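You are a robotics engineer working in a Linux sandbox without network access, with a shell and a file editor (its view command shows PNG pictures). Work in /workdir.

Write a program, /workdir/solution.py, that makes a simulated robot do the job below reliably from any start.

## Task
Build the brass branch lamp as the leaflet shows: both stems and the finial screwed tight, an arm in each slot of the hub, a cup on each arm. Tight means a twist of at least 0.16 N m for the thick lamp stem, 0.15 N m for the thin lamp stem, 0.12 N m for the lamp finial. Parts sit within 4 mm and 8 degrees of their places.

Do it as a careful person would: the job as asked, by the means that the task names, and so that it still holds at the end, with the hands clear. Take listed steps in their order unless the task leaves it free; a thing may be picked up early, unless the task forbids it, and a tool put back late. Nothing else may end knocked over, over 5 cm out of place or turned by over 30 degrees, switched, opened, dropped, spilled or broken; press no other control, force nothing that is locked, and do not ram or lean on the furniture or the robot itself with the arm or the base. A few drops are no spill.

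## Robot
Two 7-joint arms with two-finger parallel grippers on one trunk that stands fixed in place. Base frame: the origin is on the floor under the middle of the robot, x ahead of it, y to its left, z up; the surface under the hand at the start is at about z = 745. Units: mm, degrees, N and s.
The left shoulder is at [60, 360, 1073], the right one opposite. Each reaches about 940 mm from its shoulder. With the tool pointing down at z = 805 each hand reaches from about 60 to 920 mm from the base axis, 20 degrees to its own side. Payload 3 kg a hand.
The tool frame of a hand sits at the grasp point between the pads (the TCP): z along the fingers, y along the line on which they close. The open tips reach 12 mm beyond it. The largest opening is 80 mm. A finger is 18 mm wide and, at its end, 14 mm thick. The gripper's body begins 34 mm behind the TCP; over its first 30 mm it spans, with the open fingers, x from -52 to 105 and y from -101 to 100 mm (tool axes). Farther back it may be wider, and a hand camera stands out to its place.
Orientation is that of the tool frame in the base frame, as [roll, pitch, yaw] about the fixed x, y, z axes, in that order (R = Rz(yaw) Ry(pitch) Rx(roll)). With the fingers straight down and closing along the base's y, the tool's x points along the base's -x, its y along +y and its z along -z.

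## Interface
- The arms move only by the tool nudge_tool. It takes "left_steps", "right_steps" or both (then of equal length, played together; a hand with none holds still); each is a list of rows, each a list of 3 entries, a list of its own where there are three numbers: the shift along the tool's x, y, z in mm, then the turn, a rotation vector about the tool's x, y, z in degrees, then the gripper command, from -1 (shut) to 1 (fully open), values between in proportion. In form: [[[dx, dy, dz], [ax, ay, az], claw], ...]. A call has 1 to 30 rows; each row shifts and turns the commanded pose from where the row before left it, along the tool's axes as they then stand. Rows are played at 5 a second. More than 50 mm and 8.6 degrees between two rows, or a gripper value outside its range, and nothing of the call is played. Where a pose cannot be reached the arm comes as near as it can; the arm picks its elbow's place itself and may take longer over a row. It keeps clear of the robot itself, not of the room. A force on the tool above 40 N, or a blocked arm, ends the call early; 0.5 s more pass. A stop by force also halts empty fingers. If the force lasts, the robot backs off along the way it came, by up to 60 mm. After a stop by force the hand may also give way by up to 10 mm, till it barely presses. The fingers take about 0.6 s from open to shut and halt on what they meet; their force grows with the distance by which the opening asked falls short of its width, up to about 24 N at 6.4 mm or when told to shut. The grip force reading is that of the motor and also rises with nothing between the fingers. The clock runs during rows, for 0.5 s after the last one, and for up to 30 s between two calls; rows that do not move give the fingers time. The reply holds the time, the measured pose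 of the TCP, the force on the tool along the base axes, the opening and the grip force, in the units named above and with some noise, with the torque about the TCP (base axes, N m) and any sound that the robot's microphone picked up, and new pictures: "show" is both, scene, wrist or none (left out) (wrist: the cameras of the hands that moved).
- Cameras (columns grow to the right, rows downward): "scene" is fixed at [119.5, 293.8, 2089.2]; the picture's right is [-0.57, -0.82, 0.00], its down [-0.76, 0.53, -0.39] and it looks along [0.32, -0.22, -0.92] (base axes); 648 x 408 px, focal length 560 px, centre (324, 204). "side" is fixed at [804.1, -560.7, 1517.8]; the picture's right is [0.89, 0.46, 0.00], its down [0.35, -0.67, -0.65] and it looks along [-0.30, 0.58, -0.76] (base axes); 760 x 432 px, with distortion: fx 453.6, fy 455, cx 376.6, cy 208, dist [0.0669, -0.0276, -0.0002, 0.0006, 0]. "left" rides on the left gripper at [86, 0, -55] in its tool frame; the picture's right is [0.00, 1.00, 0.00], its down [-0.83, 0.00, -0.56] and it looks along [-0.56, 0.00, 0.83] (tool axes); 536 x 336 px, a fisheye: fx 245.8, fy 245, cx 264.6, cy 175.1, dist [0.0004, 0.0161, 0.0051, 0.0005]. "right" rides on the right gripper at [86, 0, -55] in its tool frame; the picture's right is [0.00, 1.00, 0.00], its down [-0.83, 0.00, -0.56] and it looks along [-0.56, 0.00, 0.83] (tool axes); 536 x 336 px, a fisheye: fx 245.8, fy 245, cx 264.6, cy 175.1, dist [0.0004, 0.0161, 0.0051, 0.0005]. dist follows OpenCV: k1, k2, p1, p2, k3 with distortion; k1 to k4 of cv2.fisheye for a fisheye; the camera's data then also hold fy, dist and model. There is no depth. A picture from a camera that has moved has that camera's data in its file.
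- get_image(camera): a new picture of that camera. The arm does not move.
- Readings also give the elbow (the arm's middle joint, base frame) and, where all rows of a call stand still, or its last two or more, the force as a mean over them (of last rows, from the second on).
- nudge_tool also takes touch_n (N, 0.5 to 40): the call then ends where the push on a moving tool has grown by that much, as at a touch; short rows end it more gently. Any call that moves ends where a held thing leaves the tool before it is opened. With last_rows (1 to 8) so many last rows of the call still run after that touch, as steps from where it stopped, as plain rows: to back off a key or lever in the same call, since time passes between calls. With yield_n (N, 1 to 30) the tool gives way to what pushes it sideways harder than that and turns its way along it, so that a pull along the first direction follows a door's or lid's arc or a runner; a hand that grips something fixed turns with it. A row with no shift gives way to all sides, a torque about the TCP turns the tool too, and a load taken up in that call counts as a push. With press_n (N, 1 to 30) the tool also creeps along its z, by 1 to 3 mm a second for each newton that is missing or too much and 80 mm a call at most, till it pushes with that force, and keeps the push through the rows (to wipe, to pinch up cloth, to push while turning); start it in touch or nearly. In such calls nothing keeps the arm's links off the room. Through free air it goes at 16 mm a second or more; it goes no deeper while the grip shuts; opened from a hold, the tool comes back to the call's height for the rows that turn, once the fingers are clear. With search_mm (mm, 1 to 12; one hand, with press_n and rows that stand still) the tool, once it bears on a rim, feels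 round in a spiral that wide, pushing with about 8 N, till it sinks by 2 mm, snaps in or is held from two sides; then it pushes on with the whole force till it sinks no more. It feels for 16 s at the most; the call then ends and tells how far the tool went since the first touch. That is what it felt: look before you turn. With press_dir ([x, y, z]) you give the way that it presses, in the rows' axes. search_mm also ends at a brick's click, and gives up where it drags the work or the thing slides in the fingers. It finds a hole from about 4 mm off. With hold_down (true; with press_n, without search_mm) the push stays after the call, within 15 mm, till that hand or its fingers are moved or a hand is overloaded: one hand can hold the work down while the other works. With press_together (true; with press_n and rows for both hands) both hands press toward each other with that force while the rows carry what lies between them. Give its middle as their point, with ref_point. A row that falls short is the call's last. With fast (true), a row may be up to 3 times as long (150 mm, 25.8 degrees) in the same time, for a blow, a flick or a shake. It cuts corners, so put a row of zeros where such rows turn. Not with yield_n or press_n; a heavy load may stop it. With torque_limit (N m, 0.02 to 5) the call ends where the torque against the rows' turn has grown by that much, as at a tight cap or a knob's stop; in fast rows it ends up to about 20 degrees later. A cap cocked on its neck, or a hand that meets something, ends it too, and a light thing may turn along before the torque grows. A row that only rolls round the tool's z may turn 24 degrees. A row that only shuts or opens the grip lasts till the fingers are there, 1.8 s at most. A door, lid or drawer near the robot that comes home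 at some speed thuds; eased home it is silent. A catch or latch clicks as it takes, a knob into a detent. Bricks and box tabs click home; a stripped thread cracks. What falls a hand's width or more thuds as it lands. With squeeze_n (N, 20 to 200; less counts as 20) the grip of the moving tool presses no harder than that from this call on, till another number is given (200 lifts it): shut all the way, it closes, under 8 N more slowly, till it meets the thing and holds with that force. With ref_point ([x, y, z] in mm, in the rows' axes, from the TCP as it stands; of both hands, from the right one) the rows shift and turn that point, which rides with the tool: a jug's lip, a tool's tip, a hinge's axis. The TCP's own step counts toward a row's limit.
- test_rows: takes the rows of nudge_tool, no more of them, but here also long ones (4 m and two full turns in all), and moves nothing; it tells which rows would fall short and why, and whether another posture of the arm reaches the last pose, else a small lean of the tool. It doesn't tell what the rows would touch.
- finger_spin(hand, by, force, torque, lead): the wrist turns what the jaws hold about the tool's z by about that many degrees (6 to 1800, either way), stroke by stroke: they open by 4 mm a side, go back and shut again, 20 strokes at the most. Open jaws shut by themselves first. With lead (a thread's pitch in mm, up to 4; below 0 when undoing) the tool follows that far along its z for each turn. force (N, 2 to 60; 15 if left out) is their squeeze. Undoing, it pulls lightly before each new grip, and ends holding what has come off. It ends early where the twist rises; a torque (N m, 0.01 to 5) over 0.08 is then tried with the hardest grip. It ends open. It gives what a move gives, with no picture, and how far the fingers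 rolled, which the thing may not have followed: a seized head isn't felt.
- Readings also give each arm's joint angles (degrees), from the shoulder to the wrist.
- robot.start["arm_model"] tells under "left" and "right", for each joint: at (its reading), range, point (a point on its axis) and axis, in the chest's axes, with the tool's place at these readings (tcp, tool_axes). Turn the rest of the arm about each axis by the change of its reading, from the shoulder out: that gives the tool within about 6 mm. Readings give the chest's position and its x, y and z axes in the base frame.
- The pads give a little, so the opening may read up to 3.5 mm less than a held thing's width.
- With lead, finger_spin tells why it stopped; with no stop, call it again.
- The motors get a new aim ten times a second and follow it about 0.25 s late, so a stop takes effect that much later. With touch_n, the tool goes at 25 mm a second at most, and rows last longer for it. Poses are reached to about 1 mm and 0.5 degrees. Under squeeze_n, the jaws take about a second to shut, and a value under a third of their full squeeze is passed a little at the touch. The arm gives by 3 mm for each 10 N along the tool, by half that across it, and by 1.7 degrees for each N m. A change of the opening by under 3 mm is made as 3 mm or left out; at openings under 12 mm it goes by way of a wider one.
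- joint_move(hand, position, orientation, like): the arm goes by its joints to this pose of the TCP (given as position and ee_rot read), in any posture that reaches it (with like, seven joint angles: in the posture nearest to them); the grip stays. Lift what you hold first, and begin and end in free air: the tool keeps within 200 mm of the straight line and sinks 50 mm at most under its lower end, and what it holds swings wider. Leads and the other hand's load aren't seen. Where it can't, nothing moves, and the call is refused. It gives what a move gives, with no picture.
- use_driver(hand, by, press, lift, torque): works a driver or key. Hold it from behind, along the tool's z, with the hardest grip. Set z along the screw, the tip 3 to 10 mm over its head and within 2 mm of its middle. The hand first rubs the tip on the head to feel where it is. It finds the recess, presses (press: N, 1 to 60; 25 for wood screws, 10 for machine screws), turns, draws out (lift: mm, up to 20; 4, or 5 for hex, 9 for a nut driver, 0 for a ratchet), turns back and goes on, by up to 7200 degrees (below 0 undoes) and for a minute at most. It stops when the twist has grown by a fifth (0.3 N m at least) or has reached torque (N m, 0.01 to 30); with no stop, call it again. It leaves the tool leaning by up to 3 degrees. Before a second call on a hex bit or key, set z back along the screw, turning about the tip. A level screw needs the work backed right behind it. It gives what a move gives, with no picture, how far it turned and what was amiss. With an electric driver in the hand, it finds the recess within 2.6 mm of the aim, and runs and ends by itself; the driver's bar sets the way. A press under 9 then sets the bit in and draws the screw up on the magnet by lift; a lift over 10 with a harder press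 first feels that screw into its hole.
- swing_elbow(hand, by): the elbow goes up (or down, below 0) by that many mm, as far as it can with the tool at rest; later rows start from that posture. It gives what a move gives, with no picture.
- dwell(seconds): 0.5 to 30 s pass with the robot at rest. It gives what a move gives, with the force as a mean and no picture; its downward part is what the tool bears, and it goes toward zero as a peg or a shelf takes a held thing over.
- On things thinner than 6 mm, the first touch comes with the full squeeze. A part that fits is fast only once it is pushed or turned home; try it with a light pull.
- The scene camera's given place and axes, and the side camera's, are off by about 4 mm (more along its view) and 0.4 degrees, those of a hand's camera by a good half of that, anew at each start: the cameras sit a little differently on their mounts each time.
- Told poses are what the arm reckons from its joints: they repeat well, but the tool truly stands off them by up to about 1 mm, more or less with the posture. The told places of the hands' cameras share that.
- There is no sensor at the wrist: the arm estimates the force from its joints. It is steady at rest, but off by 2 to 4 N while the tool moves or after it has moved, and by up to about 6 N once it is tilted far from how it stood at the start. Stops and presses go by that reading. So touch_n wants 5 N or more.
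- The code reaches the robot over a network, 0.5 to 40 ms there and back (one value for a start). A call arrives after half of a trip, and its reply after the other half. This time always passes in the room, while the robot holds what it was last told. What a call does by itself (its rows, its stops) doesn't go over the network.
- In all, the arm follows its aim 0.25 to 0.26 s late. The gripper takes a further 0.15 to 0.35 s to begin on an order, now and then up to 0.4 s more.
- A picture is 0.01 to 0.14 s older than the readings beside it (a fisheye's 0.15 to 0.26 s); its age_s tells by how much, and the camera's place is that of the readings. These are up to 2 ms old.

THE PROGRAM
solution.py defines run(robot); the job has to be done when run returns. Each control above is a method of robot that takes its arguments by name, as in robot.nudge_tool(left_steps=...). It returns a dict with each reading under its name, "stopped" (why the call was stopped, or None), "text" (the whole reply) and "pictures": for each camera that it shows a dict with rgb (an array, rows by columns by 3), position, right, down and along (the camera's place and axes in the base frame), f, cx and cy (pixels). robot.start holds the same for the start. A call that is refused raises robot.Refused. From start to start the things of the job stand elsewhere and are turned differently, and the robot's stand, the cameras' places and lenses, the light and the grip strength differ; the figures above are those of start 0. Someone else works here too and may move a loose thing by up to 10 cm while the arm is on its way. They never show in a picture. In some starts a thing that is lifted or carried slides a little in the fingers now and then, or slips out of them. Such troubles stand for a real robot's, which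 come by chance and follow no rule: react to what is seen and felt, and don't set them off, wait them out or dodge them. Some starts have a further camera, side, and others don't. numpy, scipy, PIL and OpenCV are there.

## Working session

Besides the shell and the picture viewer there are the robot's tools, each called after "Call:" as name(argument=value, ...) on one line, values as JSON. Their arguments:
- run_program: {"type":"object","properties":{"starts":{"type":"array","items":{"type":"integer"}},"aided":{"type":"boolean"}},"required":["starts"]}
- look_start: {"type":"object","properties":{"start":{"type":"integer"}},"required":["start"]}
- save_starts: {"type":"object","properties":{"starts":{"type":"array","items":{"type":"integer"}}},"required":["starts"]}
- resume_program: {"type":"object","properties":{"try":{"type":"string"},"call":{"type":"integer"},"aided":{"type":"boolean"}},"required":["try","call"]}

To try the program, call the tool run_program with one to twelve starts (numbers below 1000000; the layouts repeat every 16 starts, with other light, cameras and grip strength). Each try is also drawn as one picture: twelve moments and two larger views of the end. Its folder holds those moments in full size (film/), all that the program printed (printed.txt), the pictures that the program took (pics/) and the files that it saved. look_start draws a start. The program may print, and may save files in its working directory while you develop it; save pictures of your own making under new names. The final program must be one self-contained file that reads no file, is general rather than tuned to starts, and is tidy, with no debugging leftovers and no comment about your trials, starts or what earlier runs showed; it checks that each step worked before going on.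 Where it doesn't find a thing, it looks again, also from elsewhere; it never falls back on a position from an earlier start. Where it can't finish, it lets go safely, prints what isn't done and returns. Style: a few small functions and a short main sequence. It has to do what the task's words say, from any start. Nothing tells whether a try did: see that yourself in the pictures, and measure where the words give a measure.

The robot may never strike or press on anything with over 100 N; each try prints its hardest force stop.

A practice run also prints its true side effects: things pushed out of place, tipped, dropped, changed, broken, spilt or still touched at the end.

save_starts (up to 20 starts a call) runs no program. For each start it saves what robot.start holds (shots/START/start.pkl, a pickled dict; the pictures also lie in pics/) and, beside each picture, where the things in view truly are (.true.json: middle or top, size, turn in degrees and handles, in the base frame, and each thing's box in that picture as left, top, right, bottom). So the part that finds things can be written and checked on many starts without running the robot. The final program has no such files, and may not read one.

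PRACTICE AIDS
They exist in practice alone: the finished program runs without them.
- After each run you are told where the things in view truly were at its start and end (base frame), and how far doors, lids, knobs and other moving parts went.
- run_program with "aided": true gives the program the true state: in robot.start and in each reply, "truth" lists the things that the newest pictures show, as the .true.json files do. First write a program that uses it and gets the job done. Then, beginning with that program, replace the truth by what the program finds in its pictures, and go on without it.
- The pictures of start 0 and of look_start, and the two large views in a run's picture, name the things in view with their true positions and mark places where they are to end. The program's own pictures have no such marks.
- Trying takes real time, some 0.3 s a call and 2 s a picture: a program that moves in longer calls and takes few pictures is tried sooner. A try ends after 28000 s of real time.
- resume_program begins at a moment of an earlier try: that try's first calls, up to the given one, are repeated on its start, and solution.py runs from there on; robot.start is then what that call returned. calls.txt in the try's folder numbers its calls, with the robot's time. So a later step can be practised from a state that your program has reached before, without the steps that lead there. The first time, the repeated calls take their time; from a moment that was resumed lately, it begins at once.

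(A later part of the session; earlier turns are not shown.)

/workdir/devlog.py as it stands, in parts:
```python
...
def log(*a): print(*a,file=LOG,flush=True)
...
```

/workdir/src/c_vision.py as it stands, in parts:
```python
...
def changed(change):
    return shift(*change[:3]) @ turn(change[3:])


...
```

```bash
cd /workdir; cut -c1-230 runs/018_start3/log.txt | sed -n '1,175p' | grep -v "PIC" | sed 's/  */ /g' | cut -c1-200
```

```text
 travel right vias 0 checked 1 cost 68 ends [99. 99.]
 #1 r t2.2 [ 487.5 -419.3 1070.3] [-179.9, 0.1, 154.6] F [0.2 0.5 1.2] M [-0.08, -0.07, -0.02] w 80.0 0.1 q [ -8 -20 0 140 0 60 18] 
 travel left vias 0 checked 1 cost 60 ends [99. 97.3]
 #2 l t3.3 [519.4 187.9 904.8] [179.8, -18.9, -179.8] F [-0.1 1.8 3.1] M [-0.16, -0.11, 0.11] w 80.0 0.0 q [ 18 14 1 125 6 60 15] 
 travel left vias 0 checked 1 cost 43 ends [96.9 99. ]
 #4 l t4.7 [610. 188.4 926.4] [179.9, -2.3, -179.9] F [0.5 0.7 1.2] M [-0.32, -0.05, 0.06] w 80.0 0.1 q [ 18 16 -1 119 1 47 17] 
 travel left vias 0 checked 1 cost 72 ends [99. 99.]
 #6 l t7.1 [610.7 387.1 926.6] [-179.9, -2.1, 179.9] F [ 2.3 -0.5 2.5] M [-0.08, 0.13, -0.02] w 80.0 0.1 q [ -2 13 0 125 0 45 -3] 
 travel left vias 0 checked 1 cost 44 ends [99. 97.3]
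 #8 l t9.2 [520. 387.9 905.3] [-179.8, -18.8, 179.9] F [1.2 0.6 2.3] M [-0.14, 0.02, 0.04] w 80.0 0.1 q [ -2 10 -1 130 -1 59 -3] 
 travel left vias 0 checked 1 cost 124 ends [98.4 99. ]
 #10 l t12.5 [506.3 347.4 890. ] [-179.8, 0.3, -89.9] F [0.6 0.1 2.7] M [-0.19, 0.08, -0.03] w 80.0 0.2 q [ 5 2 -3 148 0 30 92] 
 travel left vias 0 checked 1 cost 211 ends [99. 99.]
 #12 l t17.7 [506.3 347.7 889.9] [-180.0, 0.0, 89.9] F [2. 0.7 1.8] M [-0.32, 0.05, 0.06] w 80.0 0.1 q [ 0 2 1 148 0 30 -88] 
 travel left vias 0 checked 1 cost 74 ends [99. 99.]
 #14 l t19.5 [ 486.9 420.2 1070.9] [-179.9, 0.2, 99.3] F [1.6 0.3 0.5] M [-0.22, 0.16, -0.13] w 80.0 0.0 q [ -8 -20 0 140 0 60 -89] 
 travel right vias 0 checked 1 cost 117 ends [99. 99.]
 #15 r t21.4 [519.6 -30.1 904.7] [179.9, -18.9, -179.9] F [ 1.7 1.4 -0.2] M [0.12, -0.14, 0.17] w 80.0 0.2 q [ 33 24 0 110 12 63 26] 
 travel right vias 0 checked 1 cost 42 ends [99. 99.]
 #17 r t23.5 [610. -31.3 927. ] [180.0, -1.9, 179.9] F [0.7 2.1 0.9] M [-0.06, -0.21, -0.14] w 80.0 0.0 q [ 30 26 1 104 1 52 30] 
 travel right vias 0 checked 1 cost 65 ends [99. 99.]
 #19 r t25.2 [ 609.6 -232.5 926.8] [179.9, -2.0, 179.9] F [ 0.5 2.5 -1.1] M [-0.12, -0.03, 0.12] w 80.0 0.0 q [ 13 14 0 122 1 45 12] 
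 travel right vias 0 checked 1 cost 44 ends [99. 99.]
 #21 r t26.7 [ 519.2 -231.7 905. ] [-179.9, -18.8, 179.9] F [1.4 2.7 1.8] M [-0.35, -0.03, 0.17] w 80.0 0.1 q [ 13 12 1 128 5 59 11] 
 travel right vias 0 checked 1 cost 106 ends [99. 99.]
 #23 r t29.5 [ 505.6 -150.9 890.1] [-180.0, 0.0, -89.9] F [ 1.1 0.7 -0.3] M [-0.09, -0.05, 0.04] w 80.0 0.0 q [ 20 8 5 139 -1 33 -64] 
 travel right vias 0 checked 1 cost 203 ends [99. 99.]
 #25 r t34.7 [ 505.8 -151.9 889.6] [180.0, 0.1, 90.1] F [2.1 2.2 0.2] M [-0.16, 0.05, -0.1] w 80.0 0.0 q [ 54 9 -28 139 8 33 110] 
calibration [ 2.6 0.4 0.2 0.1 0.1 0. -2.2 1.4 4. -0. 0. 0.1]
board [568. 76.]
 survey foot [590.5 78.9 753. ] yaw 0.0 tilt 0.0 | middle-truth [-0.5 -0.1 0.5] true yaw -90.0 tilt 0
 survey dish [479.9 420.3 752.7] yaw 11.3 tilt 0.1 | middle-truth [-0.1 0.3 -0.3] true yaw -7.0 tilt 0
 survey hub [640.2 -61.2 753.4] yaw 35.9 tilt 0.0 | middle-truth [-0.7 -0.2 0.3] true yaw -90.0 tilt 0
 survey thick stem [ 634.6 -106.9 770.7] yaw 21.9 tilt 90.1 | middle-truth [-0.8 0.6 0.6] true yaw -64.0 tilt 90
 survey cup [ 428.3 -170.2 753.2] yaw 42.9 tilt 0.1 | middle-truth [-0.7 -0.2 0.5] true yaw -45.0 tilt 0
 survey cup [ 413.3 -257.2 753.2] yaw 9.4 tilt 0.1 | middle-truth [-0.7 -0.2 0.5] true yaw -44.0 tilt 0
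 survey cup [ 526.9 -193.9 752.7] yaw 38.3 tilt 0.1 | middle-truth [-1.1 0.1 0. ] true yaw -13.0 tilt 0
 survey cup [ 661.5 -170. 752.8] yaw 33.1 tilt 0.1 | middle-truth [-0.4 -0.1 0.1] true yaw -21.0 tilt 0
 survey cup [ 628.9 -263.5 752.8] yaw 10.3 tilt 0.2 | middle-truth [-0. -0.5 0.1] true yaw 26.0 tilt 0
 survey thin stem [496.1 -65.2 765.7] yaw -16.7 tilt 90.1 | middle-truth [-0.5 -0.4 0.6] true yaw 157.0 tilt 90
 survey arm [561.2 275.8 775.8] yaw -90.1 tilt 1.8 | middle-truth [ 0.2 0.4 -0.2] true yaw -90.0 tilt 2
 survey arm [616. 275.6 775.9] yaw -89.9 tilt 1.8 | middle-truth [ 0. 0.2 -0.1] true yaw -90.0 tilt 2
 survey arm [417.9 434.3 754.5] yaw -90.1 tilt 90.1 | middle-truth [-0. 0.9 -0.6] true yaw -92.0 tilt 90
 survey arm [461.8 205.3 758.3] yaw 155.0 tilt 90.0 | middle-truth [ 0.3 -0.5 0.1] true yaw 155.0 tilt 90
 survey arm [674.1 410.8 758.3] yaw -86.9 tilt 90.0 | middle-truth [0.1 0.4 0.2] true yaw -87.0 tilt 90
 survey finial [ 644.2 -113.2 766.4] yaw -172.4 tilt 92.1 | middle-truth [-1.2 0. 0.6] true yaw 6.0 tilt 92
fetch thick stem [590.5 78.9 785. ] yaw 0.0 tilt 0.0 direct [array([0.5]), array([0.7])]
pick thick stem right hold 1 cost 24.7 [ 634.6 -106.9 770.7] yaw 21.9 tilt 90.1
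 travel right vias 0 checked 1 cost 322 ends [89.1 32.2]
 #27 r t49.5 [ 606.2 -120.1 830.6] [180.0, -0.1, 25.7] F [0.9 1.6 0.8] M [-0.11, -0.14, -0.19] w 80.0 0.0 q [ 21 29 3 117 -3 34 -180] 
 see support 0.93 moved (np.float64(0.6665008313368812), np.float64(0.11084436847844507))
 thick stem [ 635.1 -106.8 770.2] yaw 27.5 tilt 90.1 | middle-truth [-0.3 0.8 0.1] true yaw -64.0 tilt 90
 #29 r t51.0 [ 607. -120.4 795.6] [180.0, -0.2, 25.7] F [-0.4 1.8 -2.3] M [-0.2, -0.21, 0.1] w 46.0 0.0 q [ 22 33 2 116 -2 30 -181] 
 #30 r t53.3 [ 607.1 -120.2 770.2] [180.0, -0.1, 25.7] F [1.2 2.3 0.5] M [-0.35, 0.05, 0.0] w 46.0 0.1 q [ 22 37 2 115 -2 28 -181] 
 short 0.1 low False
 #31 r t54.7 [ 606.9 -120.3 770.2] [180.0, -0.1, 25.7] F [0.6 2. 2.2] M [-0.28, -0.13, 0.0] w 32.6 32.1 q [ 22 37 2 115 -2 28 -181] 
 width 32.6 nominal 32.2
 #32 r t56.0 [ 607.1 -120.9 814.9] [180.0, -0.1, 25.6] F [ 2.4 2.3 -4.4] M [-0.2, 0.02, -0.09] w 32.6 32.2 q [ 21 31 2 117 -2 32 -180] 
 hold thick stem support 0.88 87 change [ 0. 0.1 -0.2] [ 0.2 1.3 -0.2]
 thick stem [ 635.3 -107.4 815.8] yaw 34.2 tilt 91.4 | middle-truth [-0.1 0.1 -0.3] true yaw -64.0 tilt 90
handover right to hold 0 cost 6.8 [458. 190. 990.] yaw 120.0 tilt 0.0
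 travel right vias 0 checked 1 cost 128 ends [23.3 99. ]
 #34 r t59.9 [ 457.4 190.7 1021.3] [10.6, 88.6, 130.9] F [ 0.2 -0.9 -2.2] M [-0.64, -0.16, -0.09] w 32.6 32.4 q [ 38 32 0 104 96 86 -136] 
 travel left vias 1 checked 9 cost 129 ends [99. 36.]
 #35 l t61.5 [ 457.3 320.4 1111.4] [-179.9, 0.0, 120.2] F [-1.7 1.2 3. ] M [-0.2, -0.11, -0.01] w 80.0 0.1 q [ 5 -28 0 141 0 67 -54] 
 #36 l t62.8 [ 458. 190.4 1111. ] [-179.9, 0.0, 120.1] F [ 2.1 -0.2 4.1] M [-0.1, 0.21, -0.23] w 80.0 0.0 q [ 23 -22 0 135 0 66 -37] 
 hold thick stem support 0.89 108 change [-0.4 0.3 0.7] [ 0.3 -0. -0.3]
 thick stem [456.9 191. 990.4] yaw 119.8 tilt 0.2 | middle-truth [-1.2 -0.1 -0.7] true yaw -150.0 tilt 1
 #39 l t64.9 [ 456.5 190.3 1096.3] [179.8, 0.2, 119.6] F [0.8 1.6 1.6] M [-0.37, 0.03, 0.01] w 48.0 0.1 q [ 23 -22 0 138 0 64 -37] 
 #40 l t67.4 [ 456.5 190.5 1051.4] [179.8, 0.1, 119.6] F [1.9 1. 3.3] M [-0.23, 0.03, 0.09] w 48.0 0.0 q [ 22 -19 1 142 0 57 -37] 
 #41 l t69.0 [ 456.9 190.8 1051.3] [179.7, 0.1, 119.6] F [4. 0.7 4.1] M [-0.06, 0.01, 0.07] w 33.4 32.0 q [ 22 -19 1 142 0 57 -37] 
 width 33.4 nominal 33.8
 #42 r t70.1 [ 458.2 190.4 1021.2] [8.6, 88.6, 129.0] F [ 1.5 -0.9 1.3] M [-0.71, -0.05, -0.03] w 46.6 0.1 q [ 37 32 0 104 96 87 -136] 
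 #43 r t71.2 [ 487.1 138.4 1020.4] [9.6, 88.7, 130.0] F [ 2.6 -0.3 1.9] M [-0.71, -0.2, -0.08] w 46.6 0.1 q [ 33 31 -2 105 92 92 -136] 
 hold thick stem support 0.76 107 change [-2.5 -0. 1.7] [ 0.3 1.9 -0.4]
 thick stem [457.1 190.5 988.7] yaw -60.0 tilt 1.9 | middle-truth [ 0.8 -0.8 -0.5] true yaw -150.0 tilt 1
seat thick stem left [590.5 78.9 785. ] yaw 60.0 tilt 0.0
 travel right vias 0 checked 1 cost 133 ends [30.3 99. ]
 #46 r t74.8 [ 486.6 -420.4 1070.8] [-179.9, -0.1, -51.9] F [ 0.8 1.6 -0.3] M [-0.22, -0.09, -0.06] w 46.6 0.1 q [ -8 -20 0 140 0 60 -136] 
 travel left vias 0 checked 1 cost 158 ends [99. 63.]
 #47 l t79.4 [640.8 45.3 907.1] [179.7, 2.0, -120.6] F [-0.2 1.6 0.3] M [-0.39, -0.1, -0.06] w 33.4 31.7 q [ 31 30 -2 101 -1 49 89] 
 hold thick stem support 0.76 82 change [ 1.2 0.5 -1.7] [ 0.2 -0.3 0.2]
 thick stem [641.4 46.8 846.2] yaw 59.6 tilt 0.3 | middle-truth [ 0.1 0.7 -0.9] true yaw -30.0 tilt 0
 lamp support 0.88 moved [0.1 0.1] to [590.5 79. ]
 #49 l t81.4 [589.2 77.2 860.9] [179.4, 1.7, -120.2] F [1. 1. 2.4] M [-0.24, 0.02, 0.05] w 33.4 32.1 q [ 30 26 -2 116 -1 38 89] 
 hold thick stem support 0.83 60 change [-0.8 -0.5 -0.9] [0.5 1.7 0. ]
 thick stem [589.6 77.2 800.9] yaw 60.0 tilt 1.8 | middle-truth [-1. -0.5 0.8] true yaw -29.0 tilt 0
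 lamp support 0.93 moved [0.3 0.5] to [590.9 79.5]
 #51 l t82.5 [590.4 77.8 856.7] [179.2, 3.5, -120.1] F [ 0.9 -1.1 2.5] M [-0.19, -0.18, -0.05] w 33.4 31.9 q [ 32 27 -3 116 -3 38 91] 
 #52 l t83.9 [590.1 78.1 850.2] [179.2, 3.4, -120.1] F [1.7 1. 2.2] M [-0.33, 0.27, 0.05] w 33.4 31.8 q [ 32 27 -3 116 -3 38 91] stopped in row 4 (left hand): the force on the tool changed by as much 
 inserted, short 1.8 height 5.3
 #53 l t87.2 [591.6 78.3 849.3] [179.3, 3.6, -46.8] F [-2.9 0.4 1.2] M [-0.12, 0.11, 0.12] w 33.4 31.9 q [ -18 42 50 110 -42 52 -172] 
 #54 l t88.1 [591.6 78.3 849.3] [179.3, 3.6, -46.7] F [-0.8 -1.2 -1. ] M [-0.14, 0.01, 0.1] w 33.4 32.0 q [ -18 42 50 110 -42 52 -172] 
 pull rise 0.0
 #55 l t88.9 [591.6 78.3 849.3] [179.3, 3.6, -46.7] F [-3.9 2.6 1.2] M [-0.15, 0.08, 0.12] w 33.4 32.2 q [ -18 42 50 110 -42 52 -172] 
 #56 l t91.4 [591.6 78.1 848.3] [179.3, 3.6, -46.2] F [1.6 0.1 2.1] M [-0.14, -0.02, 0.09] w 43.5 0.1 q [ -18 42 50 110 -42 52 -172] 
 #57 l t94.7 [590.1 77.5 848.7] [179.1, 3.2, -115.8] F [-0.9 0.3 2.9] M [-0.24, -0.19, 0.0] w 43.5 0.1 q [ 35 28 -6 115 0 38 94] 
 #58 l t96.3 [590. 77.7 848.4] [178.9, 3.5, -116.1] F [-0.1 0.1 3.6] M [-0.22, 0.03, 0.0] w 33.5 32.1 q [ 35 28 -6 115 -1 38 94] 
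 #59 l t99.7 [591.9 77.9 847.2] [179.3, 3.4, -46.6] F [-0.7 4.5 1.8] M [-0.37, -0.03, 0.0] w 33.5 32.3 q [ -18 42 50 110 -42 51 -172] 
 #60 l t100.8 [592. 77.8 847.3] [179.3, 3.4, -46.2] F [2. 0. 3.] M [-0.28, 0.0, 0.04] w 43.5 0.0 q [ -18 42 50 110 -42 51 -172] 
 #61 l t104.2 [590.2 77.5 847.3] [178.9, 3.6, -115.9] F [-0.3 0.6 2.7] M [-0.28, -0.02, 0.06] w 43.5 0.1 q [ 35 28 -7 115 -1 38 94] 
 #62 l t105.9 [590.1 77.4 847.2] [178.8, 3.6, -116.3] F [ 0.8 -0.4 2.2] M [-0.11, 0.1, 0.06] w 33.4 32.4 q [ 35 28 -7 115 -1 38 94] 
 #63 l t109.2 [592.1 77.8 846. ] [179.3, 3.4, -46.6] F [-1.8 3. 1.9] M [-0.18, -0.11, -0.03] w 33.4 32.2 q [ -18 42 50 110 -42 51 -172] 
 #64 l t110.1 [592.3 77.5 845.6] [179.3, 3.4, -46.6] F [-0.2 1.4 2.2] M [-0.26, -0.01, 0.02] w 43.5 0.1 q [ -18 43 50 110 -42 51 -172] 
 #65 l t113.4 [590.6 77.3 845.3] [178.9, 3.5, -115.7] F [1.6 0. 2.6] M [-0.24, 0.0, 0.03] w 43.5 0.0 q [ 35 28 -7 115 0 38 94] 
 #66 l t114.5 [590.3 77.3 845.3] [178.8, 3.5, -116.1] F [0.6 0.8 3. ] M [-0.17, 0.11, 0.0] w 33.4 31.8 q [ 35 28 -7 115 0 38 93] 
 #67 l t118.6 [592.7 77.5 843.7] [179.2, 3.4, -46.2] F [0.5 0.2 0.8] M [-0.08, 0.1, 0.25] w 33.4 32.1 q [ -18 43 49 110 -42 51 -172] 
 #68 l t140.0 [592.7 77.4 842.9] [-179.5, -3.8, 132.9] F [1.1 1.2 3.1] M [-0.24, 0.09, 0.09] w 51.5 0.0 q [ 11 31 17 112 -14 43 -10] the twist at the wrist rose to the torque asked for fingers rolled:
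 #69 l t141.1 [592.7 77.4 842.9] [-179.5, -3.8, 132.9] F [1.1 1.2 3.1] M [-0.23, 0.09, 0.1] w 65.5 0.1 q [ 11 31 17 112 -14 43 -10] 
 #70 l t142.3 [595.3 75.2 902.5] [-179.5, -3.8, 132.9] F [0.7 0.8 0.7] M [-0.26, 0.08, -0.07] w 65.5 0.1 q [ 10 25 19 111 -12 49 -11] 
 seated? thick stem support 0.79 51 [-0.3 -0.5 2.4] [-0.6 0.4 1.5]
 thick stem [590.9 79.5 785. ] yaw 60.0 tilt 0.0 | middle-truth [-0.1 0.5 -0.2] true yaw -92.0 tilt 0
draw near [0 0 0]
CHECKPOINT call 71 lamp 2
hub turn [2.1 1.6 1.5 1.8 2. 1.2 0.7 0.5 0.3 0.5 0.9 1.2]
fetch hub [590.9 79.5 845. ] yaw 108.0 tilt 0.0 direct [array([0.8, 0.8]), array([0.8, 0.8])]
pick hub left hold 1 cost 11.1 [640.2 -61.2 753.4] yaw 35.9 tilt 0.0
 travel left vias 1 checked 9 cost 122 ends [28.5 27.2]
 #72 l t144.7 [640.4 -61.7 879.6] [-179.7, -0.2, 107.7] F [0.6 1.2 0.4] M [-0.42, 0.12, 0.0] w 65.5 0.0 q [ 35 42 1 85 -1 53 -36] 
 #73 l t145.5 [641.1 -61.4 829.1] [-179.7, -0.1, 107.8] F [1.3 1.9 2.8] M [-0.4, 0.01, 0.03] w 65.5 0.1 q [ 37 47 -1 84 1 49 -37] 
 see support 0.89 moved (np.float64(1.3108943218127365), np.float64(0.2873429974952377))
 hub [641.3 -61.9 753.2] yaw 35.8 tilt 0.3 | middle-truth [ 0.3 -0.9 0. ] true yaw -90.0 tilt 0
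 #75 l t147.0 [641.1 -61.2 795.3] [179.8, 0.5, 107.8] F [ 0.6 -0.2 3.9] M [-0.08, -0.05, 0.0] w 74.5 0.0 q [ 36 50 -1 84 1 45 -37] 
 #76 l t149.3 [641.1 -61.6 769.7] [179.8, 0.5, 107.8] F [2.1 1. 2.5] M [-0.26, 0.2, -0.06] w 74.5 0.1 q [ 36 53 0 83 1 43 -37] 
 short 0.6 low False
 #77 l t150.2 [640.8 -61.5 769.7] [180.0, 0.5, 107.8] F [-2.1 0.1 3.5] M [-0.13, -0.03, 0.13] w 59.5 32.3 q [ 36 53 0 83 1 43 -37] stopped in row 1 (left hand): the force on the tool passed its limit 
 width 59.5 nominal 60
 #78 l t151.3 [640.2 -61.2 813.9] [180.0, 0.4, 107.8] F [ 1.3 3. -2.4] M [-0.4, -0.04, -0.1] w 59.5 31.3 q [ 36 48 0 85 0 47 -37] stops so far: 1, the hardest at 40 N
 hold hub support 0.90 160 change [-1.6 0.2 0. ] [ 0.1 -0.5 0.2]
 hub [641.1 -63.3 797.4] yaw -108.4 tilt 0.7 | middle-truth [ 1.1 -2.2 -0.8] true yaw -90.0 tilt 0
seat hub left [590.9 79.5 845. ] yaw 180.0 tilt 0.0
 travel left vias 1 checked 9 cost 152 ends [27.7 55.8]
 #80 l t152.8 [640.5 -60.9 864.2] [179.9, 0.5, 107.8] F [ 2.2 0.8 -3.3] M [-0.24, 0.12, -0.09] w 59.5 31.8 q [ 36 43 0 86 0 51 -36] stops so far: 1, the hardest at 40 N
 #81 l t155.4 [556.9 129.5 942.9] [-180.0, -0.4, 36.3] F [ 0.3 0. -2.4] M [-0.28, -0.26, -0.02] w 59.5 31.8 q [ 21 10 4 127 -2 43 -118] stops so far: 1, the hardest at 40 N
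 hold hub support 0.86 164 change [-4.6 0.4 6.4] [-0.4 -1.9 -0.7]
 hub [551.6 124.7 920. ] yaw -179.2 tilt 1.8 | middle-truth [-1.2 -2.1 -1.2] true yaw -161.0 tilt 1
 lamp support 0.93 moved [ 0.2 -0.5] to [591.1 79. ]
 #83 l t157.3 [595.4 82.9 903.9] [-180.0, -2.0, 35.4] F [ 0.6 0.9 -3. ] M [-0.46, 0.06, 0.01] w 59.5 32.4 q [ 26 21 2 116 -4 42 -114] stops so far: 1, the hardest at 40 N
 hold hub support 0.90 161 change [ 0.8 -0.2 -0.6] [ 0.3 -0.1 0.4]
 hub [590.9 79.2 881.4] yaw 179.5 tilt 0.3 | middle-truth [-1. -1.7 -0.7] true yaw -162.0 tilt 0
 lamp support 0.93 moved [-0.2 0. ] to [590.9 79. ]
 #85 l t158.4 [595.5 82.6 899.7] [-180.0, -2.0, 35.9] F [ 1.6 1.7 -1.7] M [-0.34, 0.22, -0.03] w 59.5 32.3 q [ 26 22 2 116 -4 41 -114] stops so far: 1, the hardest at 40 N
 #86 l t159.8 [595.2 81.8 895.7] [-179.9, -1.9, 35.9] F [-0.7 -1. -1.3] M [-0.3, 0.01, 0.11] w 59.5 31.8 q [ 26 22 2 116 -4 41 -114] stopped in row 4 (left hand): the force on the tool changed by as m
 #87 l t161.0 [594.9 82.3 895.8] [-179.9, -2.0, 35.9] F [-0.5 0.6 -2.6] M [-0.36, -0.08, -0.08] w 59.5 31.6 q [ 26 22 2 116 -4 41 -114] stopped in row 3 (left hand): the force on the tool changed by a
 inserted, short 29.8 height 28.3
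 #88 l t162.1 [595.5 82.2 895.9] [-180.0, -2.0, 35.9] F [1.1 1.4 0.8] M [-0.18, 0.0, 0.02] w 73.5 0.0 q [ 26 22 2 116 -4 41 -114] stops so far: 1, the hardest at 40 N
 #89 l t163.2 [593.7 81.6 955.8] [-179.9, -2.0, 35.9] F [1. 1.3 0.2] M [-0.3, -0.02, -0.09] w 73.5 0.1 q [ 25 16 3 115 -4 48 -114] stops so far: 1, the hardest at 40 N
 seated? hub support 0.85 139 [-0.1 0. -0.1] [0.1 0.2 1.2]
 hub [590.9 79. 845. ] yaw 180.0 tilt 0.0 | middle-truth [-0.1 -1. -0.2] true yaw -161.0 tilt 0
```

```bash
cd /workdir && cat > lg.sh <<'E'
# lg.sh run from-pattern [lines] : compact log view
sed -n "/$2/,\$p" runs/$1/log.txt | grep -v "PIC" | sed -e 's/stops so far: [0-9]*, the hardest at [0-9]* N//' -e 's/ M \[[^]]*\]//' -e 's/np.float64//g' -e 's/\([0-9]\.[0-9][0-9]\)[0-9]\{3,\}/\1/g' -e 's/stopped in row \([0-9]*\) ([a-z]* hand): the force on the tool changed.*/TOUCH\1/' -e 's/  */ /g' -e 's/\[ /[/g' -e 's/, / /g' | { if [ -z "$Q" ]; then sed 's/ q \[[^]]*\]//'; else cat; fi; } | { if [ -n "$S" ]; then grep -v "^ #\|travel"; else cat; fi; } | head -${3:-100} | cut -c1-${W:-200}
E
bash lg.sh 018_start3 "fetch thin" 200; grep PIC runs/018_start3/log.txt | head -30 | tail -8
```

```text
fetch thin stem [590.9 79. 867. ] yaw 180.0 tilt 0.0 direct [array([0.5]) array([0.7])]
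pick thin stem left hold 1 cost 22.1 [496.1 -65.2 765.7] yaw -16.7 tilt 90.1
 travel left vias 0 checked 1 cost 100 ends [69. 36.1]
 #91 l t166.0 [466.1 -52.2 825.1] [-179.8 0.0 -22.1] F [-0.2 0.3 1.1] w 73.5 0.0 
 see support 0.81 moved ((2.59) (0.26))
 thin stem [497. -62.8 765.4] yaw -18.4 tilt 90.3 | middle-truth [-0.5 0.2 0.1] true yaw 70.0 tilt 90
 #93 l t167.5 [466.1 -50.3 791.2] [179.7 -0.2 -22.6] F [-0.5 -0.1 1.4] w 38.5 0.0 
 #94 l t169.8 [466.2 -51. 765.4] [179.7 -0.2 -22.5] F [-0.4 -0.5 2.8] w 38.5 0.1 
 short 1.6 low True
 #95 l t170.9 [466.2 -51.1 765.4] [179.7 -0.2 -22.5] F [-0.9 -0.4 2.9] w 24.3 31.4 
 width 24.3 nominal 24.5
 #96 l t172.0 [465.9 -50.9 810.4] [179.7 -0.1 -22.6] F [-0.2 0.5 2. ] w 24.3 32.3 
 hold thin stem support 0.79 59 change [-0.5 0.2 0.1] [-0.2 -0.2 0.6]
 thin stem [495.6 -63.8 810.1] yaw -118.9 tilt 90.0 | middle-truth [-0.7 0.7 0.1] true yaw 70.0 tilt 90
handover left to hold 0 cost 6.5 [458. -70. 990.] yaw -150.0 tilt 0.0
 travel left vias 0 checked 1 cost 116 ends [36. 71.5]
 #98 l t175.3 [457.8 -69.8 1022.6] [-88.0 89.5 121.8] F [-0.4 2.3 -1. ] w 24.3 31.8 
 travel right vias 1 checked 3 cost 148 ends [99. 20.3]
 #99 r t177.4 [457.2 -199.8 1225.9] [179.8 0.3 30.1] F [1.9 1.9 -0.3] w 46.6 0.1 
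 #100 r t179.3 [457.7 -70.2 1116.2] [179.8 0.2 30.0] F [1.7 0.7 -0.1] w 46.6 0.0 
 hold thin stem support 0.89 114 change [0.4 -0. -1.5] [0.1 -0.9 -0.2]
 thin stem [458.4 -69.6 989.8] yaw -150.1 tilt 1.1 | middle-truth [1.2 0.7 0.9] true yaw 38.0 tilt 1
 #103 r t181.3 [460.2 -68.7 1100.5] [-179.8 1.0 30.0] F [0.7 -0.1 0.4] w 35.6 0.1 
 #104 r t183.8 [459.8 -69.1 1055.5] [-179.8 1.0 30.0] F [-0.6 1.7 1.8] w 35.6 0.1 
 #105 r t185.0 [459.7 -68.8 1055.6] [-179.7 1.0 30.0] F [-1. 2.8 1.7] w 21.4 32.1 
 width 21.4 nominal 22.0
 #106 l t186.1 [458.7 -69.6 1022.2] [-98.0 89.5 111.8] F [-0.6 -0.3 0. ] w 38.3 0.0 
 #107 l t187.2 [509.6 -40. 1022.2] [-99.9 89.4 109.9] F [-0.6 1.7 1.8] w 38.3 0.1 
 hold thin stem support 0.79 152 change [0.3 0.7 0.8] [0.1 -0.4 -0.6]
 thin stem [458.3 -69.9 989. ] yaw -149.4 tilt 1.6 | middle-truth [1.5 0.5 0.1] true yaw 38.0 tilt 0
seat thin stem right [590.9 79. 867. ] yaw -150.0 tilt 0.0
 travel left vias 1 checked 27 cost 210 ends [13.4 99. ]
 #110 l t190.5 [486.6 550.5 1070.4] [179.8 0.2 56.9] F [1. -1.6 2.4] w 38.3 0.1 
 #111 l t191.7 [486.7 419.2 1070.8] [179.9 0.1 56.8] F [0.3 1.6 4. ] w 38.3 0.0 
 travel right vias 0 checked 1 cost 116 ends [99. 65.3]
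 #112 r t193.7 [560.7 130.9 992.2] [179.8 -0.4 29.3] F [1. 1.5 -1.2] w 21.4 32.0 
 hold thin stem support 0.86 119 change [-0.5 -0.3 0.9] [0.3 0.7 0.4]
 thin stem [560.8 130.8 924.7] yaw -150.5 tilt 0.6 | middle-truth [0.5 0.5 -0.2] true yaw 37.0 tilt 2
 lamp support 0.93 moved [-0.6 -0.1] to [590.3 79. ]
 #114 r t196.3 [590.5 80.6 949.1] [179.9 -0.3 29.9] F [1.5 2. -0.7] w 21.4 32.0 
 hold thin stem support 0.74 61 change [-0.8 -0.1 -0.4] [0.1 2.6 0.3]
 thin stem [592.4 82. 882. ] yaw -150.2 tilt 3.1 | middle-truth [0.3 0.4 0. ] true yaw 38.0 tilt 2
 lamp support 0.97 moved [0.1 0. ] to [590.4 79. ]
 #116 r t197.4 [591.1 80. 944.8] [179.4 3.0 29.8] F [1.3 1.8 -1.2] w 21.4 32.3 
 #117 r t198.5 [591.4 80.2 942.5] [179.4 3.0 29.8] F [0.1 0.1 4.1] w 21.4 31.9 
 inserted short 3.9 height 8.4
 #118 r t201.6 [589.9 80.8 938.7] [179.7 2.6 115.7] F [2.4 -0.6 1.8] w 21.4 32.3 
 #119 r t203.3 [589.9 80.8 938.7] [179.7 2.6 115.8] F [2.4 0.9 -5.2] w 21.4 31.9 
 pull rise 0.0
 #120 r t204.8 [590. 80.8 938.7] [179.7 2.6 115.8] F [0.9 0.1 -0.9] w 21.4 32.0 
 #121 r t206.4 [590.2 80.6 937.7] [179.7 2.6 115.8] F [1.8 0.2 -0.6] w 31.4 0.1 
 #122 r t209.7 [591.3 80.7 937.1] [179.3 3.0 46.3] F [1.6 1. -0.5] w 31.4 0.0 
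 #123 r t210.8 [591.7 80.3 937. ] [179.3 3.0 45.6] F [2.3 -0.6 -0.7] w 21.3 31.8 
 #124 r t214.2 [590. 80.4 936. ] [179.4 2.8 115.5] F [3.2 -0.7 0.6] w 21.3 32.1 
 #125 r t215.1 [589.3 81.3 936.2] [179.4 2.8 115.9] F [0.9 2.1 1.2] w 31.4 0.1 
 #126 r t218.4 [591. 80.3 936.3] [179.5 2.7 46.5] F [-0.1 1.8 2.1] w 31.4 0.0 
 #127 r t219.5 [591.5 80.2 935.4] [179.4 2.7 45.9] F [0.5 1.6 1.8] w 21.3 32.2 
 #128 r t222.8 [590.1 80.4 934.5] [179.6 2.8 115.4] F [1.6 -1.8 -0.3] w 21.3 31.6 
 #129 r t224.3 [590.1 80.4 934.5] [179.6 2.8 115.2] F [1.4 2.4 -0.5] w 31.4 0.1 
 #130 r t227.6 [590.8 80.6 935. ] [179.6 3.0 46.4] F [1.5 1.4 0.8] w 31.4 0.0 
 #131 r t228.8 [591.5 80.1 934.9] [179.7 3.0 45.8] F [2.2 0.3 0.9] w 21.3 32.3 
 #132 r t232.1 [590.1 80.4 934.3] [179.6 2.6 115.5] F [2.3 -0.8 2. ] w 21.3 32.2 
 #133 r t277.0 [590.6 79.3 932.4] [-177.1 0.5 -163.3] F [1.8 2.3 -0.6] w 34.5 0.1 the twist at the wrist rose to the torque asked for | fingers rolled: 512.0 | strokes: 5
 #134 r t278.1 [590.6 79.3 932.5] [-177.1 0.5 -163.3] F [1.8 2.4 -0.6] w 48.5 0.1 
 #135 r t279.3 [589. 82.6 992.4] [-177.1 0.5 -163.3] F [2.1 1.9 0. ] w 48.5 0.0 
 seated? thin stem support 0.87 88 [-0.4 0.2 -0.1] [0.4 0.4 2.6]
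 thin stem [590.4 79. 867. ] yaw -150.0 tilt 0.0 | middle-truth [-0.6 -0. 0.1] true yaw -172.0 tilt 0
CHECKPOINT call 136 lamp 4
fetch dish [590.4 79. 929. ] yaw -150.0 tilt 0.0 direct [array([1.6]) array([1.6])]
pick dish left hold 0 cost 16.7 [479.9 420.3 752.7] yaw 11.3 tilt 0.1
 travel right vias 0 checked 1 cost 138 ends [24.2 99. ]
 #137 r t282.4 [486.8 -420.9 1070.4] [179.8 0.2 148.4] F [0.9 1.8 -0.2] w 48.5 0.0 
 travel left vias 0 checked 1 cost 138 ends [99. 49.]
 #138 l t285.6 [479.6 420. 837.7] [179.8 0.1 155.5] F [0.3 -0.8 3. ] w 38.3 0.1 
 see support 0.86 moved ((1.03) (0.19))
 dish [480.7 420.9 752.3] yaw 11.2 tilt 0.3 | middle-truth [0.7 0.8 -0.7] true yaw -7.0 tilt 0
 #140 l t287.1 [481.5 420.4 802.2] [179.8 0.0 154.9] F [0.6 0.6 2.5] w 32.3 0.1 
 #141 l t289.9 [481.2 420.8 778.5] [179.8 0.0 154.9] F [-0.2 -0.4 1.4] w 32.3 0.2 TOUCH9
 short 1.3 low False
 #142 l t291.0 [481.1 420.8 778.4] [179.8 0.0 154.9] F [-0.5 0. 1.8] w 16.4 31.8 
 width 16.4 nominal 18
 #143 l t292.1 [480.8 420.9 823.3] [179.8 0.0 154.9] F [-0.6 -0.1 1.3] w 16.4 31.8 
 hold dish support 0.82 115 change [-0.8 -0. 0. ] [-1.2 0.2 -2.8]
 dish [481.3 421.3 797.2] yaw -22.3 tilt 1.4 | middle-truth [0.2 0. -0.8] true yaw -4.0 tilt 0
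seat dish left [590.4 79. 929. ] yaw -6.0 tilt 0.0
 travel left vias 1 checked 3 cost 198 ends [41.8 64.9]
 #145 l t294.3 [594.5 261.3 912.2] [178.0 -0.4 164.2] F [-0.1 1.7 2.3] w 16.4 31.7 
 #146 l t296.1 [581.1 20.4 1039.6] [-178.7 0.2 171.2] F [1.1 1.3 2.8] w 16.4 32.3 
 hold dish support 0.75 90 change [-0.6 0.9 1.1] [0.8 -0.9 -0.5]
 dish [582.5 20.6 1012.4] yaw -5.5 tilt 1.3 | middle-truth [1.4 0.8 -1.6] true yaw 12.0 tilt 1
 lamp support 0.91 moved [0.2 0.1] to [590.6 79.1]
 #148 l t297.9 [588.9 78.9 993.7] [-179.8 -0.6 170.6] F [1.9 1.1 1.4] w 16.4 32.5 
 hold dish support 0.74 81 change [0.2 -0.8 -1. ] [-0.4 0.1 -0.4]
 dish [589.7 79.1 967.4] yaw -5.7 tilt 0.5 | middle-truth [0.7 -0. -1.6] true yaw 12.0 tilt 1
 lamp support 0.94 moved [0. -0.1] to [590.6 78.9]
 #150 l t299.0 [590.5 79.8 989.6] [-179.3 -0.5 170.6] F [-0.5 0.1 1.8] w 16.4 32.1 
 #151 l t301.6 [590.7 79.1 973.7] [-179.3 -0.5 170.6] F [2.8 0.6 1.4] w 16.4 32.2 TOUCH11
 #152 l t304.0 [590.5 79.2 960.8] [-179.2 -0.4 170.3] F [4.1 -0.8 0.5] w 16.4 32.2 TOUCH9
 #153 l t305.3 [590.6 79.1 957.4] [-179.6 -0.7 170.3] F [6.5 0.1 0.5] w 16.4 32.4 TOUCH4
 #154 l t306.2 [590.5 79.1 956.3] [-179.0 -0.2 170.4] F [7.1 0.1 5.2] w 16.4 32.1 
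 inserted short 2.6 height 1.1
 #155 l t307.8 [590.6 79. 956.4] [-179.1 -0.2 170.4] F [0.7 1. 3.1] w 30.4 0.1 
 #156 l t308.9 [589.2 79.5 1014.3] [-179.0 -0.8 170.4] F [0.8 0.9 1. ] w 30.4 0.0 
 seated? dish support 0.66 57 [0.1 0.2 -1.8] [0.6 -0.2 0.2]
 dish [590.6 78.9 929. ] yaw -6.0 tilt 0.0 | middle-truth [-0.4 -0.1 -0. ] true yaw 12.0 tilt 0
CHECKPOINT call 157 lamp 5
fetch finial [590.6 78.9 953. ] yaw -6.0 tilt 0.0 direct [array([1.5]) array([1.7])]
pick finial right hold 1 cost 33.4 [644.2 -113.2 766.4] yaw -172.4 tilt 92.1
 travel left vias 0 checked 1 cost 102 ends [41.6 99. ]
 #158 l t311.9 [486.6 420.4 1070.9] [-179.9 -0.2 -154.9] F [0.8 1.7 2.2] w 30.4 0.1 
 travel right vias 0 checked 1 cost 142 ends [99. 34.]
 #159 r t314.2 [648.6 -108.2 826.5] [-179.8 -2.0 -172.1] F [1.8 2.3 0.5] w 48.5 0.2 
 see support 0.84 moved ((3.13) (2.56))
 finial [644. -110.1 766.3] yaw -174.8 tilt 92.1 | middle-truth [-0.2 0.1 0.4] true yaw 83.0 tilt 92
 #161 r t315.7 [647. -105.9 791.3] [179.8 -2.1 -175.0] F [0.8 1. 0.5] w 31.5 0.2 
 #162 r t318.0 [646.7 -105.9 765.3] [179.9 -2.1 -175.0] F [0.7 -0.1 2.5] w 31.6 0.3 
 short 0.6 low True
 #163 r t319.1 [647.2 -106.8 765.2] [-180.0 -2.0 -175.1] F [1. -1.6 4.2] w 17.1 31.9 
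 width 17.1 nominal 17.6
 #164 r t320.2 [646.5 -106.4 808.7] [179.9 -2.2 -175.0] F [1.6 1.4 -0.9] w 17.1 32.0 
 hold finial support 0.52 13 change [-0.3 0.1 -0.5] [0.1 -0.1 -0. ]
 finial [643.4 -106.6 810.2] yaw -176.2 tilt 92.2 | middle-truth [0.2 -0.5 0.3] true yaw 77.0 tilt 93
handover right to hold 0 cost 10.7 [458. -70. 990.] yaw 120.0 tilt 0.0
 travel right vias 1 checked 11 cost 236 ends [19.3 69.4]
 #166 r t321.8 [646.4 -106.2 858.3] [179.9 -2.2 -175.0] F [1. 1.9 -1.1] w 17.1 31.9 
TROUBLE the right arm refused a move: it found no way there; nothing moved
Traceback (most recent call last):
 File "solution.py" line 1388 in run
 try: _run(Spy(robot))
 ~~~~^^^^^^^^^^^^
 File "solution.py" line 1365 in run
 build_column(bench)
 ~~~~~~~~~~~~^^^^^^^
 File "solution.py" line 1337 in build_column
 if not mount(bench shape carrier offset):
 ~~~~~^^^^^^^^^^^^^^^^^^^^^^^^^^^^^^^
 File "solution.py" line 1296 in mount
 recover(bench)
 ~~~~~~~^^^^^^^
 File "solution.py" line 1374 in recover
 raise SystemExit('stop at first trouble')
SystemExit: stop at first trouble

    #79 l PIC 23 [-0.4  0.9  0. ] [-3.  0.  1.]
    #82 l PIC 24 [-0.1  0.3  0.6] [-1. -0.  0.]
    #84 l PIC 25 [-0.1  0.2  0.5] [-2. -1.  0.]
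    #90 l PIC 26 [-0.4  0.4  0.7] [-2.  0.  1.]
    #92 l PIC 27 [-0.4  0.7  0.2] [-2.  0. -0.]
    #97 l PIC 28 [-0.3  0.2  0.8] [-1. -1. -0.]
    #101 l PIC 29 [-0.4  0.4 -0.8] [-1.  0. -0.]
    #102 r PIC 30 [ 1.4 -0.4  1.2] [-3. -1.  0.]
```

```bash
cd /workdir && Q=1 bash lg.sh 018_start3 "#164" 6; echo; Q=1 bash lg.sh 018_start5 "fetch thick" 24;  echo; bash lg.sh 018_start11 "fetch finial" 85 | grep -v "File\|\^\|~~"
```

```text
 #164 r t320.2 [646.5 -106.4 808.7] [179.9 -2.2 -175.0] F [1.6 1.4 -0.9] w 17.1 32.0 q [23 38 0 105 1 40 18] 
 hold finial support 0.52 13 change [-0.3 0.1 -0.5] [0.1 -0.1 -0. ]
 finial [643.4 -106.6 810.2] yaw -176.2 tilt 92.2 | middle-truth [0.2 -0.5 0.3] true yaw 77.0 tilt 93
handover right to hold 0 cost 10.7 [458. -70. 990.] yaw 120.0 tilt 0.0
 travel right vias 1 checked 11 cost 236 ends [19.3 69.4]
 #166 r t321.8 [646.4 -106.2 858.3] [179.9 -2.2 -175.0] F [1. 1.9 -1.1] w 17.1 31.9 q [23 32 0 105 1 44 18] 

fetch thick stem [590.5 79.4 785. ] yaw 0.0 tilt 0.0 direct [array([0.5]) array([0.7])]
pick thick stem right hold 3 cost 28.5 [469.1 -144. 770.4] yaw 148.1 tilt 90.1
 travel right vias 0 checked 1 cost 191 ends [89.7 24.2]
 #26 r t47.3 [471.8 -145.4 823.6] [179.9 -27.9 -26.3] F [-0.1 -2.2 -0.1] w 80.0 0.0 q [29 15 -2 143 -79 22 -52] 
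 see support 0.94 moved ((0.31) (0.23))
 thick stem [469.2 -143.9 770.1] yaw 148.8 tilt 90.1 | middle-truth [-0.8 1. 0. ] true yaw 64.0 tilt 90
 #28 r t48.8 [486.7 -153.3 791.5] [179.9 -27.9 -27.0] F [1.6 -0.9 1.4] w 46.0 0.1 q [26 21 -1 139 -86 22 -46] 
 #29 r t51.1 [497. -157.6 769.4] [179.9 -27.9 -26.9] F [-0.8 -1. 1.8] w 46.0 0.1 q [26 26 -2 136 -90 21 -42] 
 short 0.7 low False
 #30 r t52.2 [497.1 -157.6 769.4] [179.9 -27.9 -26.9] F [-1.6 -1.4 2.5] w 32.8 36.7 q [26 26 -2 136 -90 21 -42] 
 width 32.8 nominal 32.2
 #31 r t53.4 [497.1 -158.7 814.9] [179.9 -27.9 -26.9] F [-1.4 -0.4 -4.3] w 32.8 36.9 q [25 18 -1 140 -80 22 -52] 
 hold thick stem support 0.86 144 change [0. -0.5 -0.7] [-0.3 -0.6 -0.8]
 thick stem [469.2 -144.3 816.6] yaw 17.8 tilt 90.8 | middle-truth [-0.6 -0.3 1. ] true yaw 63.0 tilt 90
handover right to hold 0 cost 8.9 [458. 190. 990.] yaw 180.0 tilt 0.0
 travel right vias 0 checked 1 cost 120 ends [23.5 83.8]
 #33 r t56.0 [525.1 -126.2 786.5] [-178.9 -49.2 -26.6] F [1.3 0.7 4.3] w 32.8 37.1 q [54 30 -20 132 -98 34 -24] stopped (right hand): the force on the tool passed its limit at 44 N ( 
TROUBLE the right arm was stopped on its way
Traceback (most recent call last):
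 File "solution.py" line 1388 in run
 try: _run(Spy(robot))
 ~~~~^^^^^^^^^^^^
 File "solution.py" line 1365 in run
 build_column(bench)

fetch finial [647.4 25.9 953. ] yaw -156.0 tilt 0.0 direct [array([1.4]) array([1.5])]
pick finial right hold 1 cost 23.1 [623.2 -113.6 765.9] yaw -63.2 tilt 92.0
 travel left vias 0 checked 1 cost 126 ends [39.4 99. ]
 #132 l t265.3 [487.1 419.5 1070.4] [180.0 -0.2 65.2] F [2.7 -2.6 1.8] w 30.2 0.2 
 travel right vias 0 checked 1 cost 134 ends [99. 27.8]
 #133 r t268.2 [621.4 -109.7 825.8] [-179.9 -2.0 -63.6] F [-0.4 2. 0.7] w 73.7 0.0 
 see support 0.88 moved ((0.97) (0.27))
 finial [623. -112.7 765.9] yaw -63.1 tilt 92.1 | middle-truth [0.3 0.7 -0. ] true yaw 39.0 tilt 92
 #135 r t270.2 [620.8 -109.1 791.3] [-179.9 -2.0 -63.6] F [-0.3 2. 0.8] w 31.4 0.0 
 #136 r t272.6 [621.1 -110.3 765.6] [180.0 -2.0 -63.5] F [-1.6 1.5 2.4] w 31.5 0.2 
 short 1.4 low True
 #137 r t273.7 [620.9 -110.4 765.5] [180.0 -1.9 -63.5] F [-1.6 1.1 3.2] w 17.1 36.8 
 width 17.1 nominal 17.6
 #138 r t274.9 [620.9 -110.6 809.6] [180.0 -2.0 -63.6] F [-0.5 1.7 -1.5] w 17.1 37.0 
 hold finial support 0.54 14 change [-0.4 -0.3 -0.4] [0.1 0.1 0.1]
 finial [622.3 -112.7 810.3] yaw -61.7 tilt 92.3 | middle-truth [-0.3 0.7 -0.6] true yaw 39.0 tilt 92
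handover right to hold 0 cost 9.7 [558. -70. 990.] yaw 120.0 tilt 0.0
 travel right vias 0 checked 1 cost 107 ends [28.6 35.4]
 #140 r t279.6 [557. -69.4 992.2] [-31.5 89.6 88.7] F [-1.9 1.1 -2.8] w 17.1 37.2 
 travel left vias 0 checked 1 cost 129 ends [99. 19.3]
 #141 l t281.7 [557.5 -71.1 1078.7] [-179.9 0.0 -30.0] F [2.3 -0.6 0.7] w 30.2 0.0 
 hold finial support 0.76 42 change [0.6 0.1 -0.2] [0.1 -0.8 0.8]
 finial [557.6 -70. 989. ] yaw 120.1 tilt 1.1 | middle-truth [-0. -0.2 -0.1] true yaw -51.0 tilt 1
 #144 l t283.8 [559.2 -69.5 1062.8] [179.8 0.9 -30.0] F [3. 1.2 0.8] w 38.3 0.2 
 #145 l t286.1 [558.6 -69.4 1018.2] [179.8 0.9 -30.0] F [2.1 -0.7 2.5] w 38.3 0.1 
 #146 l t287.3 [558.2 -69.8 1018.4] [179.7 0.9 -30.0] F [0.8 -2.5 2.2] w 23.9 37.1 
 width 23.9 nominal 24.5
 #147 r t288.4 [557.3 -69.3 992.2] [-28.0 89.6 92.2] F [-1.6 1. -1.5] w 31.0 0.0 
 #148 r t289.5 [587.2 -121.3 991.8] [-30.4 89.7 89.8] F [-2.3 1.2 -1.2] w 31.0 0.0 
 hold finial support 0.75 69 change [0.4 -0.5 0.3] [0.7 -1.6 -0.1]
 finial [557.8 -68.8 988.7] yaw 150.1 tilt 2.8 | middle-truth [0.7 -0.5 0.6] true yaw -52.0 tilt 0
seat finial left [647.4 25.9 953. ] yaw 54.0 tilt 0.0
 travel right vias 0 checked 1 cost 144 ends [14.3 99. ]
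 #151 r t292.6 [486.4 -420.1 1070.1] [-179.8 0.1 -48.2] F [-1.3 2.9 -1. ] w 31.0 0.1 
 travel left vias 0 checked 1 cost 282 ends [63.7 68.4]
 #152 l t299.3 [697.3 -8.3 1041.4] [179.4 -2.1 -126.4] F [1. 0. -0.4] w 23.9 37.0 
 hold finial support 0.81 68 change [-2.1 0.5 1.2] [-1.3 0.6 -0.2]
 finial [697.3 -7.1 1010.5] yaw 53.9 tilt 1.5 | middle-truth [-0. 0.9 -0.6] true yaw -148.0 tilt 3
 lamp support 0.91 moved [-0.1 -0.3] to [647.2 25.6]
 #154 l t301.3 [646. 24.7 998.2] [-179.6 -1.1 -125.9] F [3.6 -0.5 0.6] w 23.9 37.1 
 hold finial support 0.78 45 change [-0.4 0.4 0.3] [0. -2.7 -0.2]
 finial [647.6 27.8 967.1] yaw 54.6 tilt 2.8 | middle-truth [1. 1.7 -1.1] true yaw -148.0 tilt 2
 lamp support 0.94 moved [-0.1 0. ] to [647.1 25.6]
 #156 l t302.5 [646.8 23.7 994.8] [-179.3 -3.5 -126.5] F [4. -0.3 -1.4] w 23.9 37.3 
 #157 l t303.9 [646.8 23.4 991.2] [-179.3 -3.5 -126.5] F [3.6 -1.2 1. ] w 23.9 36.7 TOUCH3
 #158 l t304.9 [646.5 24. 991.4] [-179.3 -4.0 -126.5] F [3. -1.2 3.5] w 23.9 37.4 
 inserted short 2.6 height 7.1
 #159 l t308.0 [647. 23.3 991.4] [-179.6 -4.0 -41.6] F [-0.5 -3.3 8.8] w 23.9 37.3 
 #160 l t308.9 [647.9 24.2 991.4] [-179.6 -3.9 -41.5] F [0.5 -1.4 3.5] w 23.9 36.9 
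 pull rise 0.0
 #161 l t309.6 [648. 24.2 991.4] [-179.6 -4.0 -41.5] F [-0.2 -1.1 6.8] w 23.9 36.9 
 #162 l t311.6 [647.9 24.3 991.4] [-179.5 -3.9 -41.5] F [2.2 -0.4 0.6] w 33.9 0.1 heard: thud
 #163 l t314.9 [646.3 24.7 987.5] [-179.3 -4.2 -111.3] F [3.4 -2.4 3.3] w 33.9 0.0 
 #164 l t316.2 [646.1 24.3 987.6] [-179.3 -4.2 -111.6] F [3.1 -2. 2.4] w 0.0 28.5 
 #165 l t319.7 [648.4 25.6 985.9] [-179.7 -3.8 -41.8] F [3.1 -0.9 0.5] w 0.0 28.7 
 #166 l t321.0 [648.3 25.2 986. ] [-179.7 -3.8 -41.7] F [2.6 -0.9 1.1] w 34.0 0.0 
 #167 l t324.4 [646. 24.7 986.1] [-179.3 -4.2 -111.3] F [2.4 -0.7 0.7] w 34.0 0.0 
 #168 l t325.5 [646.1 24.5 986.1] [-179.3 -4.2 -111.9] F [1. 0.4 0.6] w 0.0 28.7 
 #169 l t328.8 [648.3 25.2 984.8] [-179.4 -4.0 -42.2] F [3. -0.2 1.3] w 0.0 28.6 
 #170 l t330.3 [648.5 25.3 984.7] [-179.4 -4.0 -41.5] F [3. -0.6 0.1] w 34.0 0.1 
 #171 l t333.8 [645.9 24.4 984.3] [-179.3 -4.0 -111.6] F [3.5 -1.9 0.9] w 34.0 0.0 
 #172 l t334.9 [646. 24.4 984.3] [-179.3 -4.0 -111.7] F [3.7 -1.4 0.8] w 0.0 28.9 
 #173 l t338.2 [647.8 25.4 983.3] [-179.4 -4.1 -41.8] F [3.2 -0.5 0.8] w 0.0 28.0 
 #174 l t340.3 [647.8 25.6 983.1] [-179.4 -4.1 -41.4] F [3.2 -0.7 1.1] w 0.0 28.3 the jaws are shut and hold nothing fingers rolled: 0.0 | strokes: 0
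 #175 l t341.2 [647.8 25.7 983.1] [-179.4 -4.1 -41.9] F [2.1 -0.6 0.2] w 14.0 0.1 
 #176 l t342.3 [644.3 28.5 1042.8] [-179.4 -4.1 -41.8] F [4.2 -0.9 -0.5] w 14.0 0.1 
 seated? finial support 0.33 3 [-0. -0. 0.1] [-0. 0. -0.7]
 finial [647.1 25.6 953. ] yaw 54.0 tilt 0.0 | middle-truth [-88.9 160.6 211.9] true yaw -118.0 tilt 92
TROUBLE the finial does not sit right
Traceback (most recent call last):
SystemExit: stop at first trouble
```

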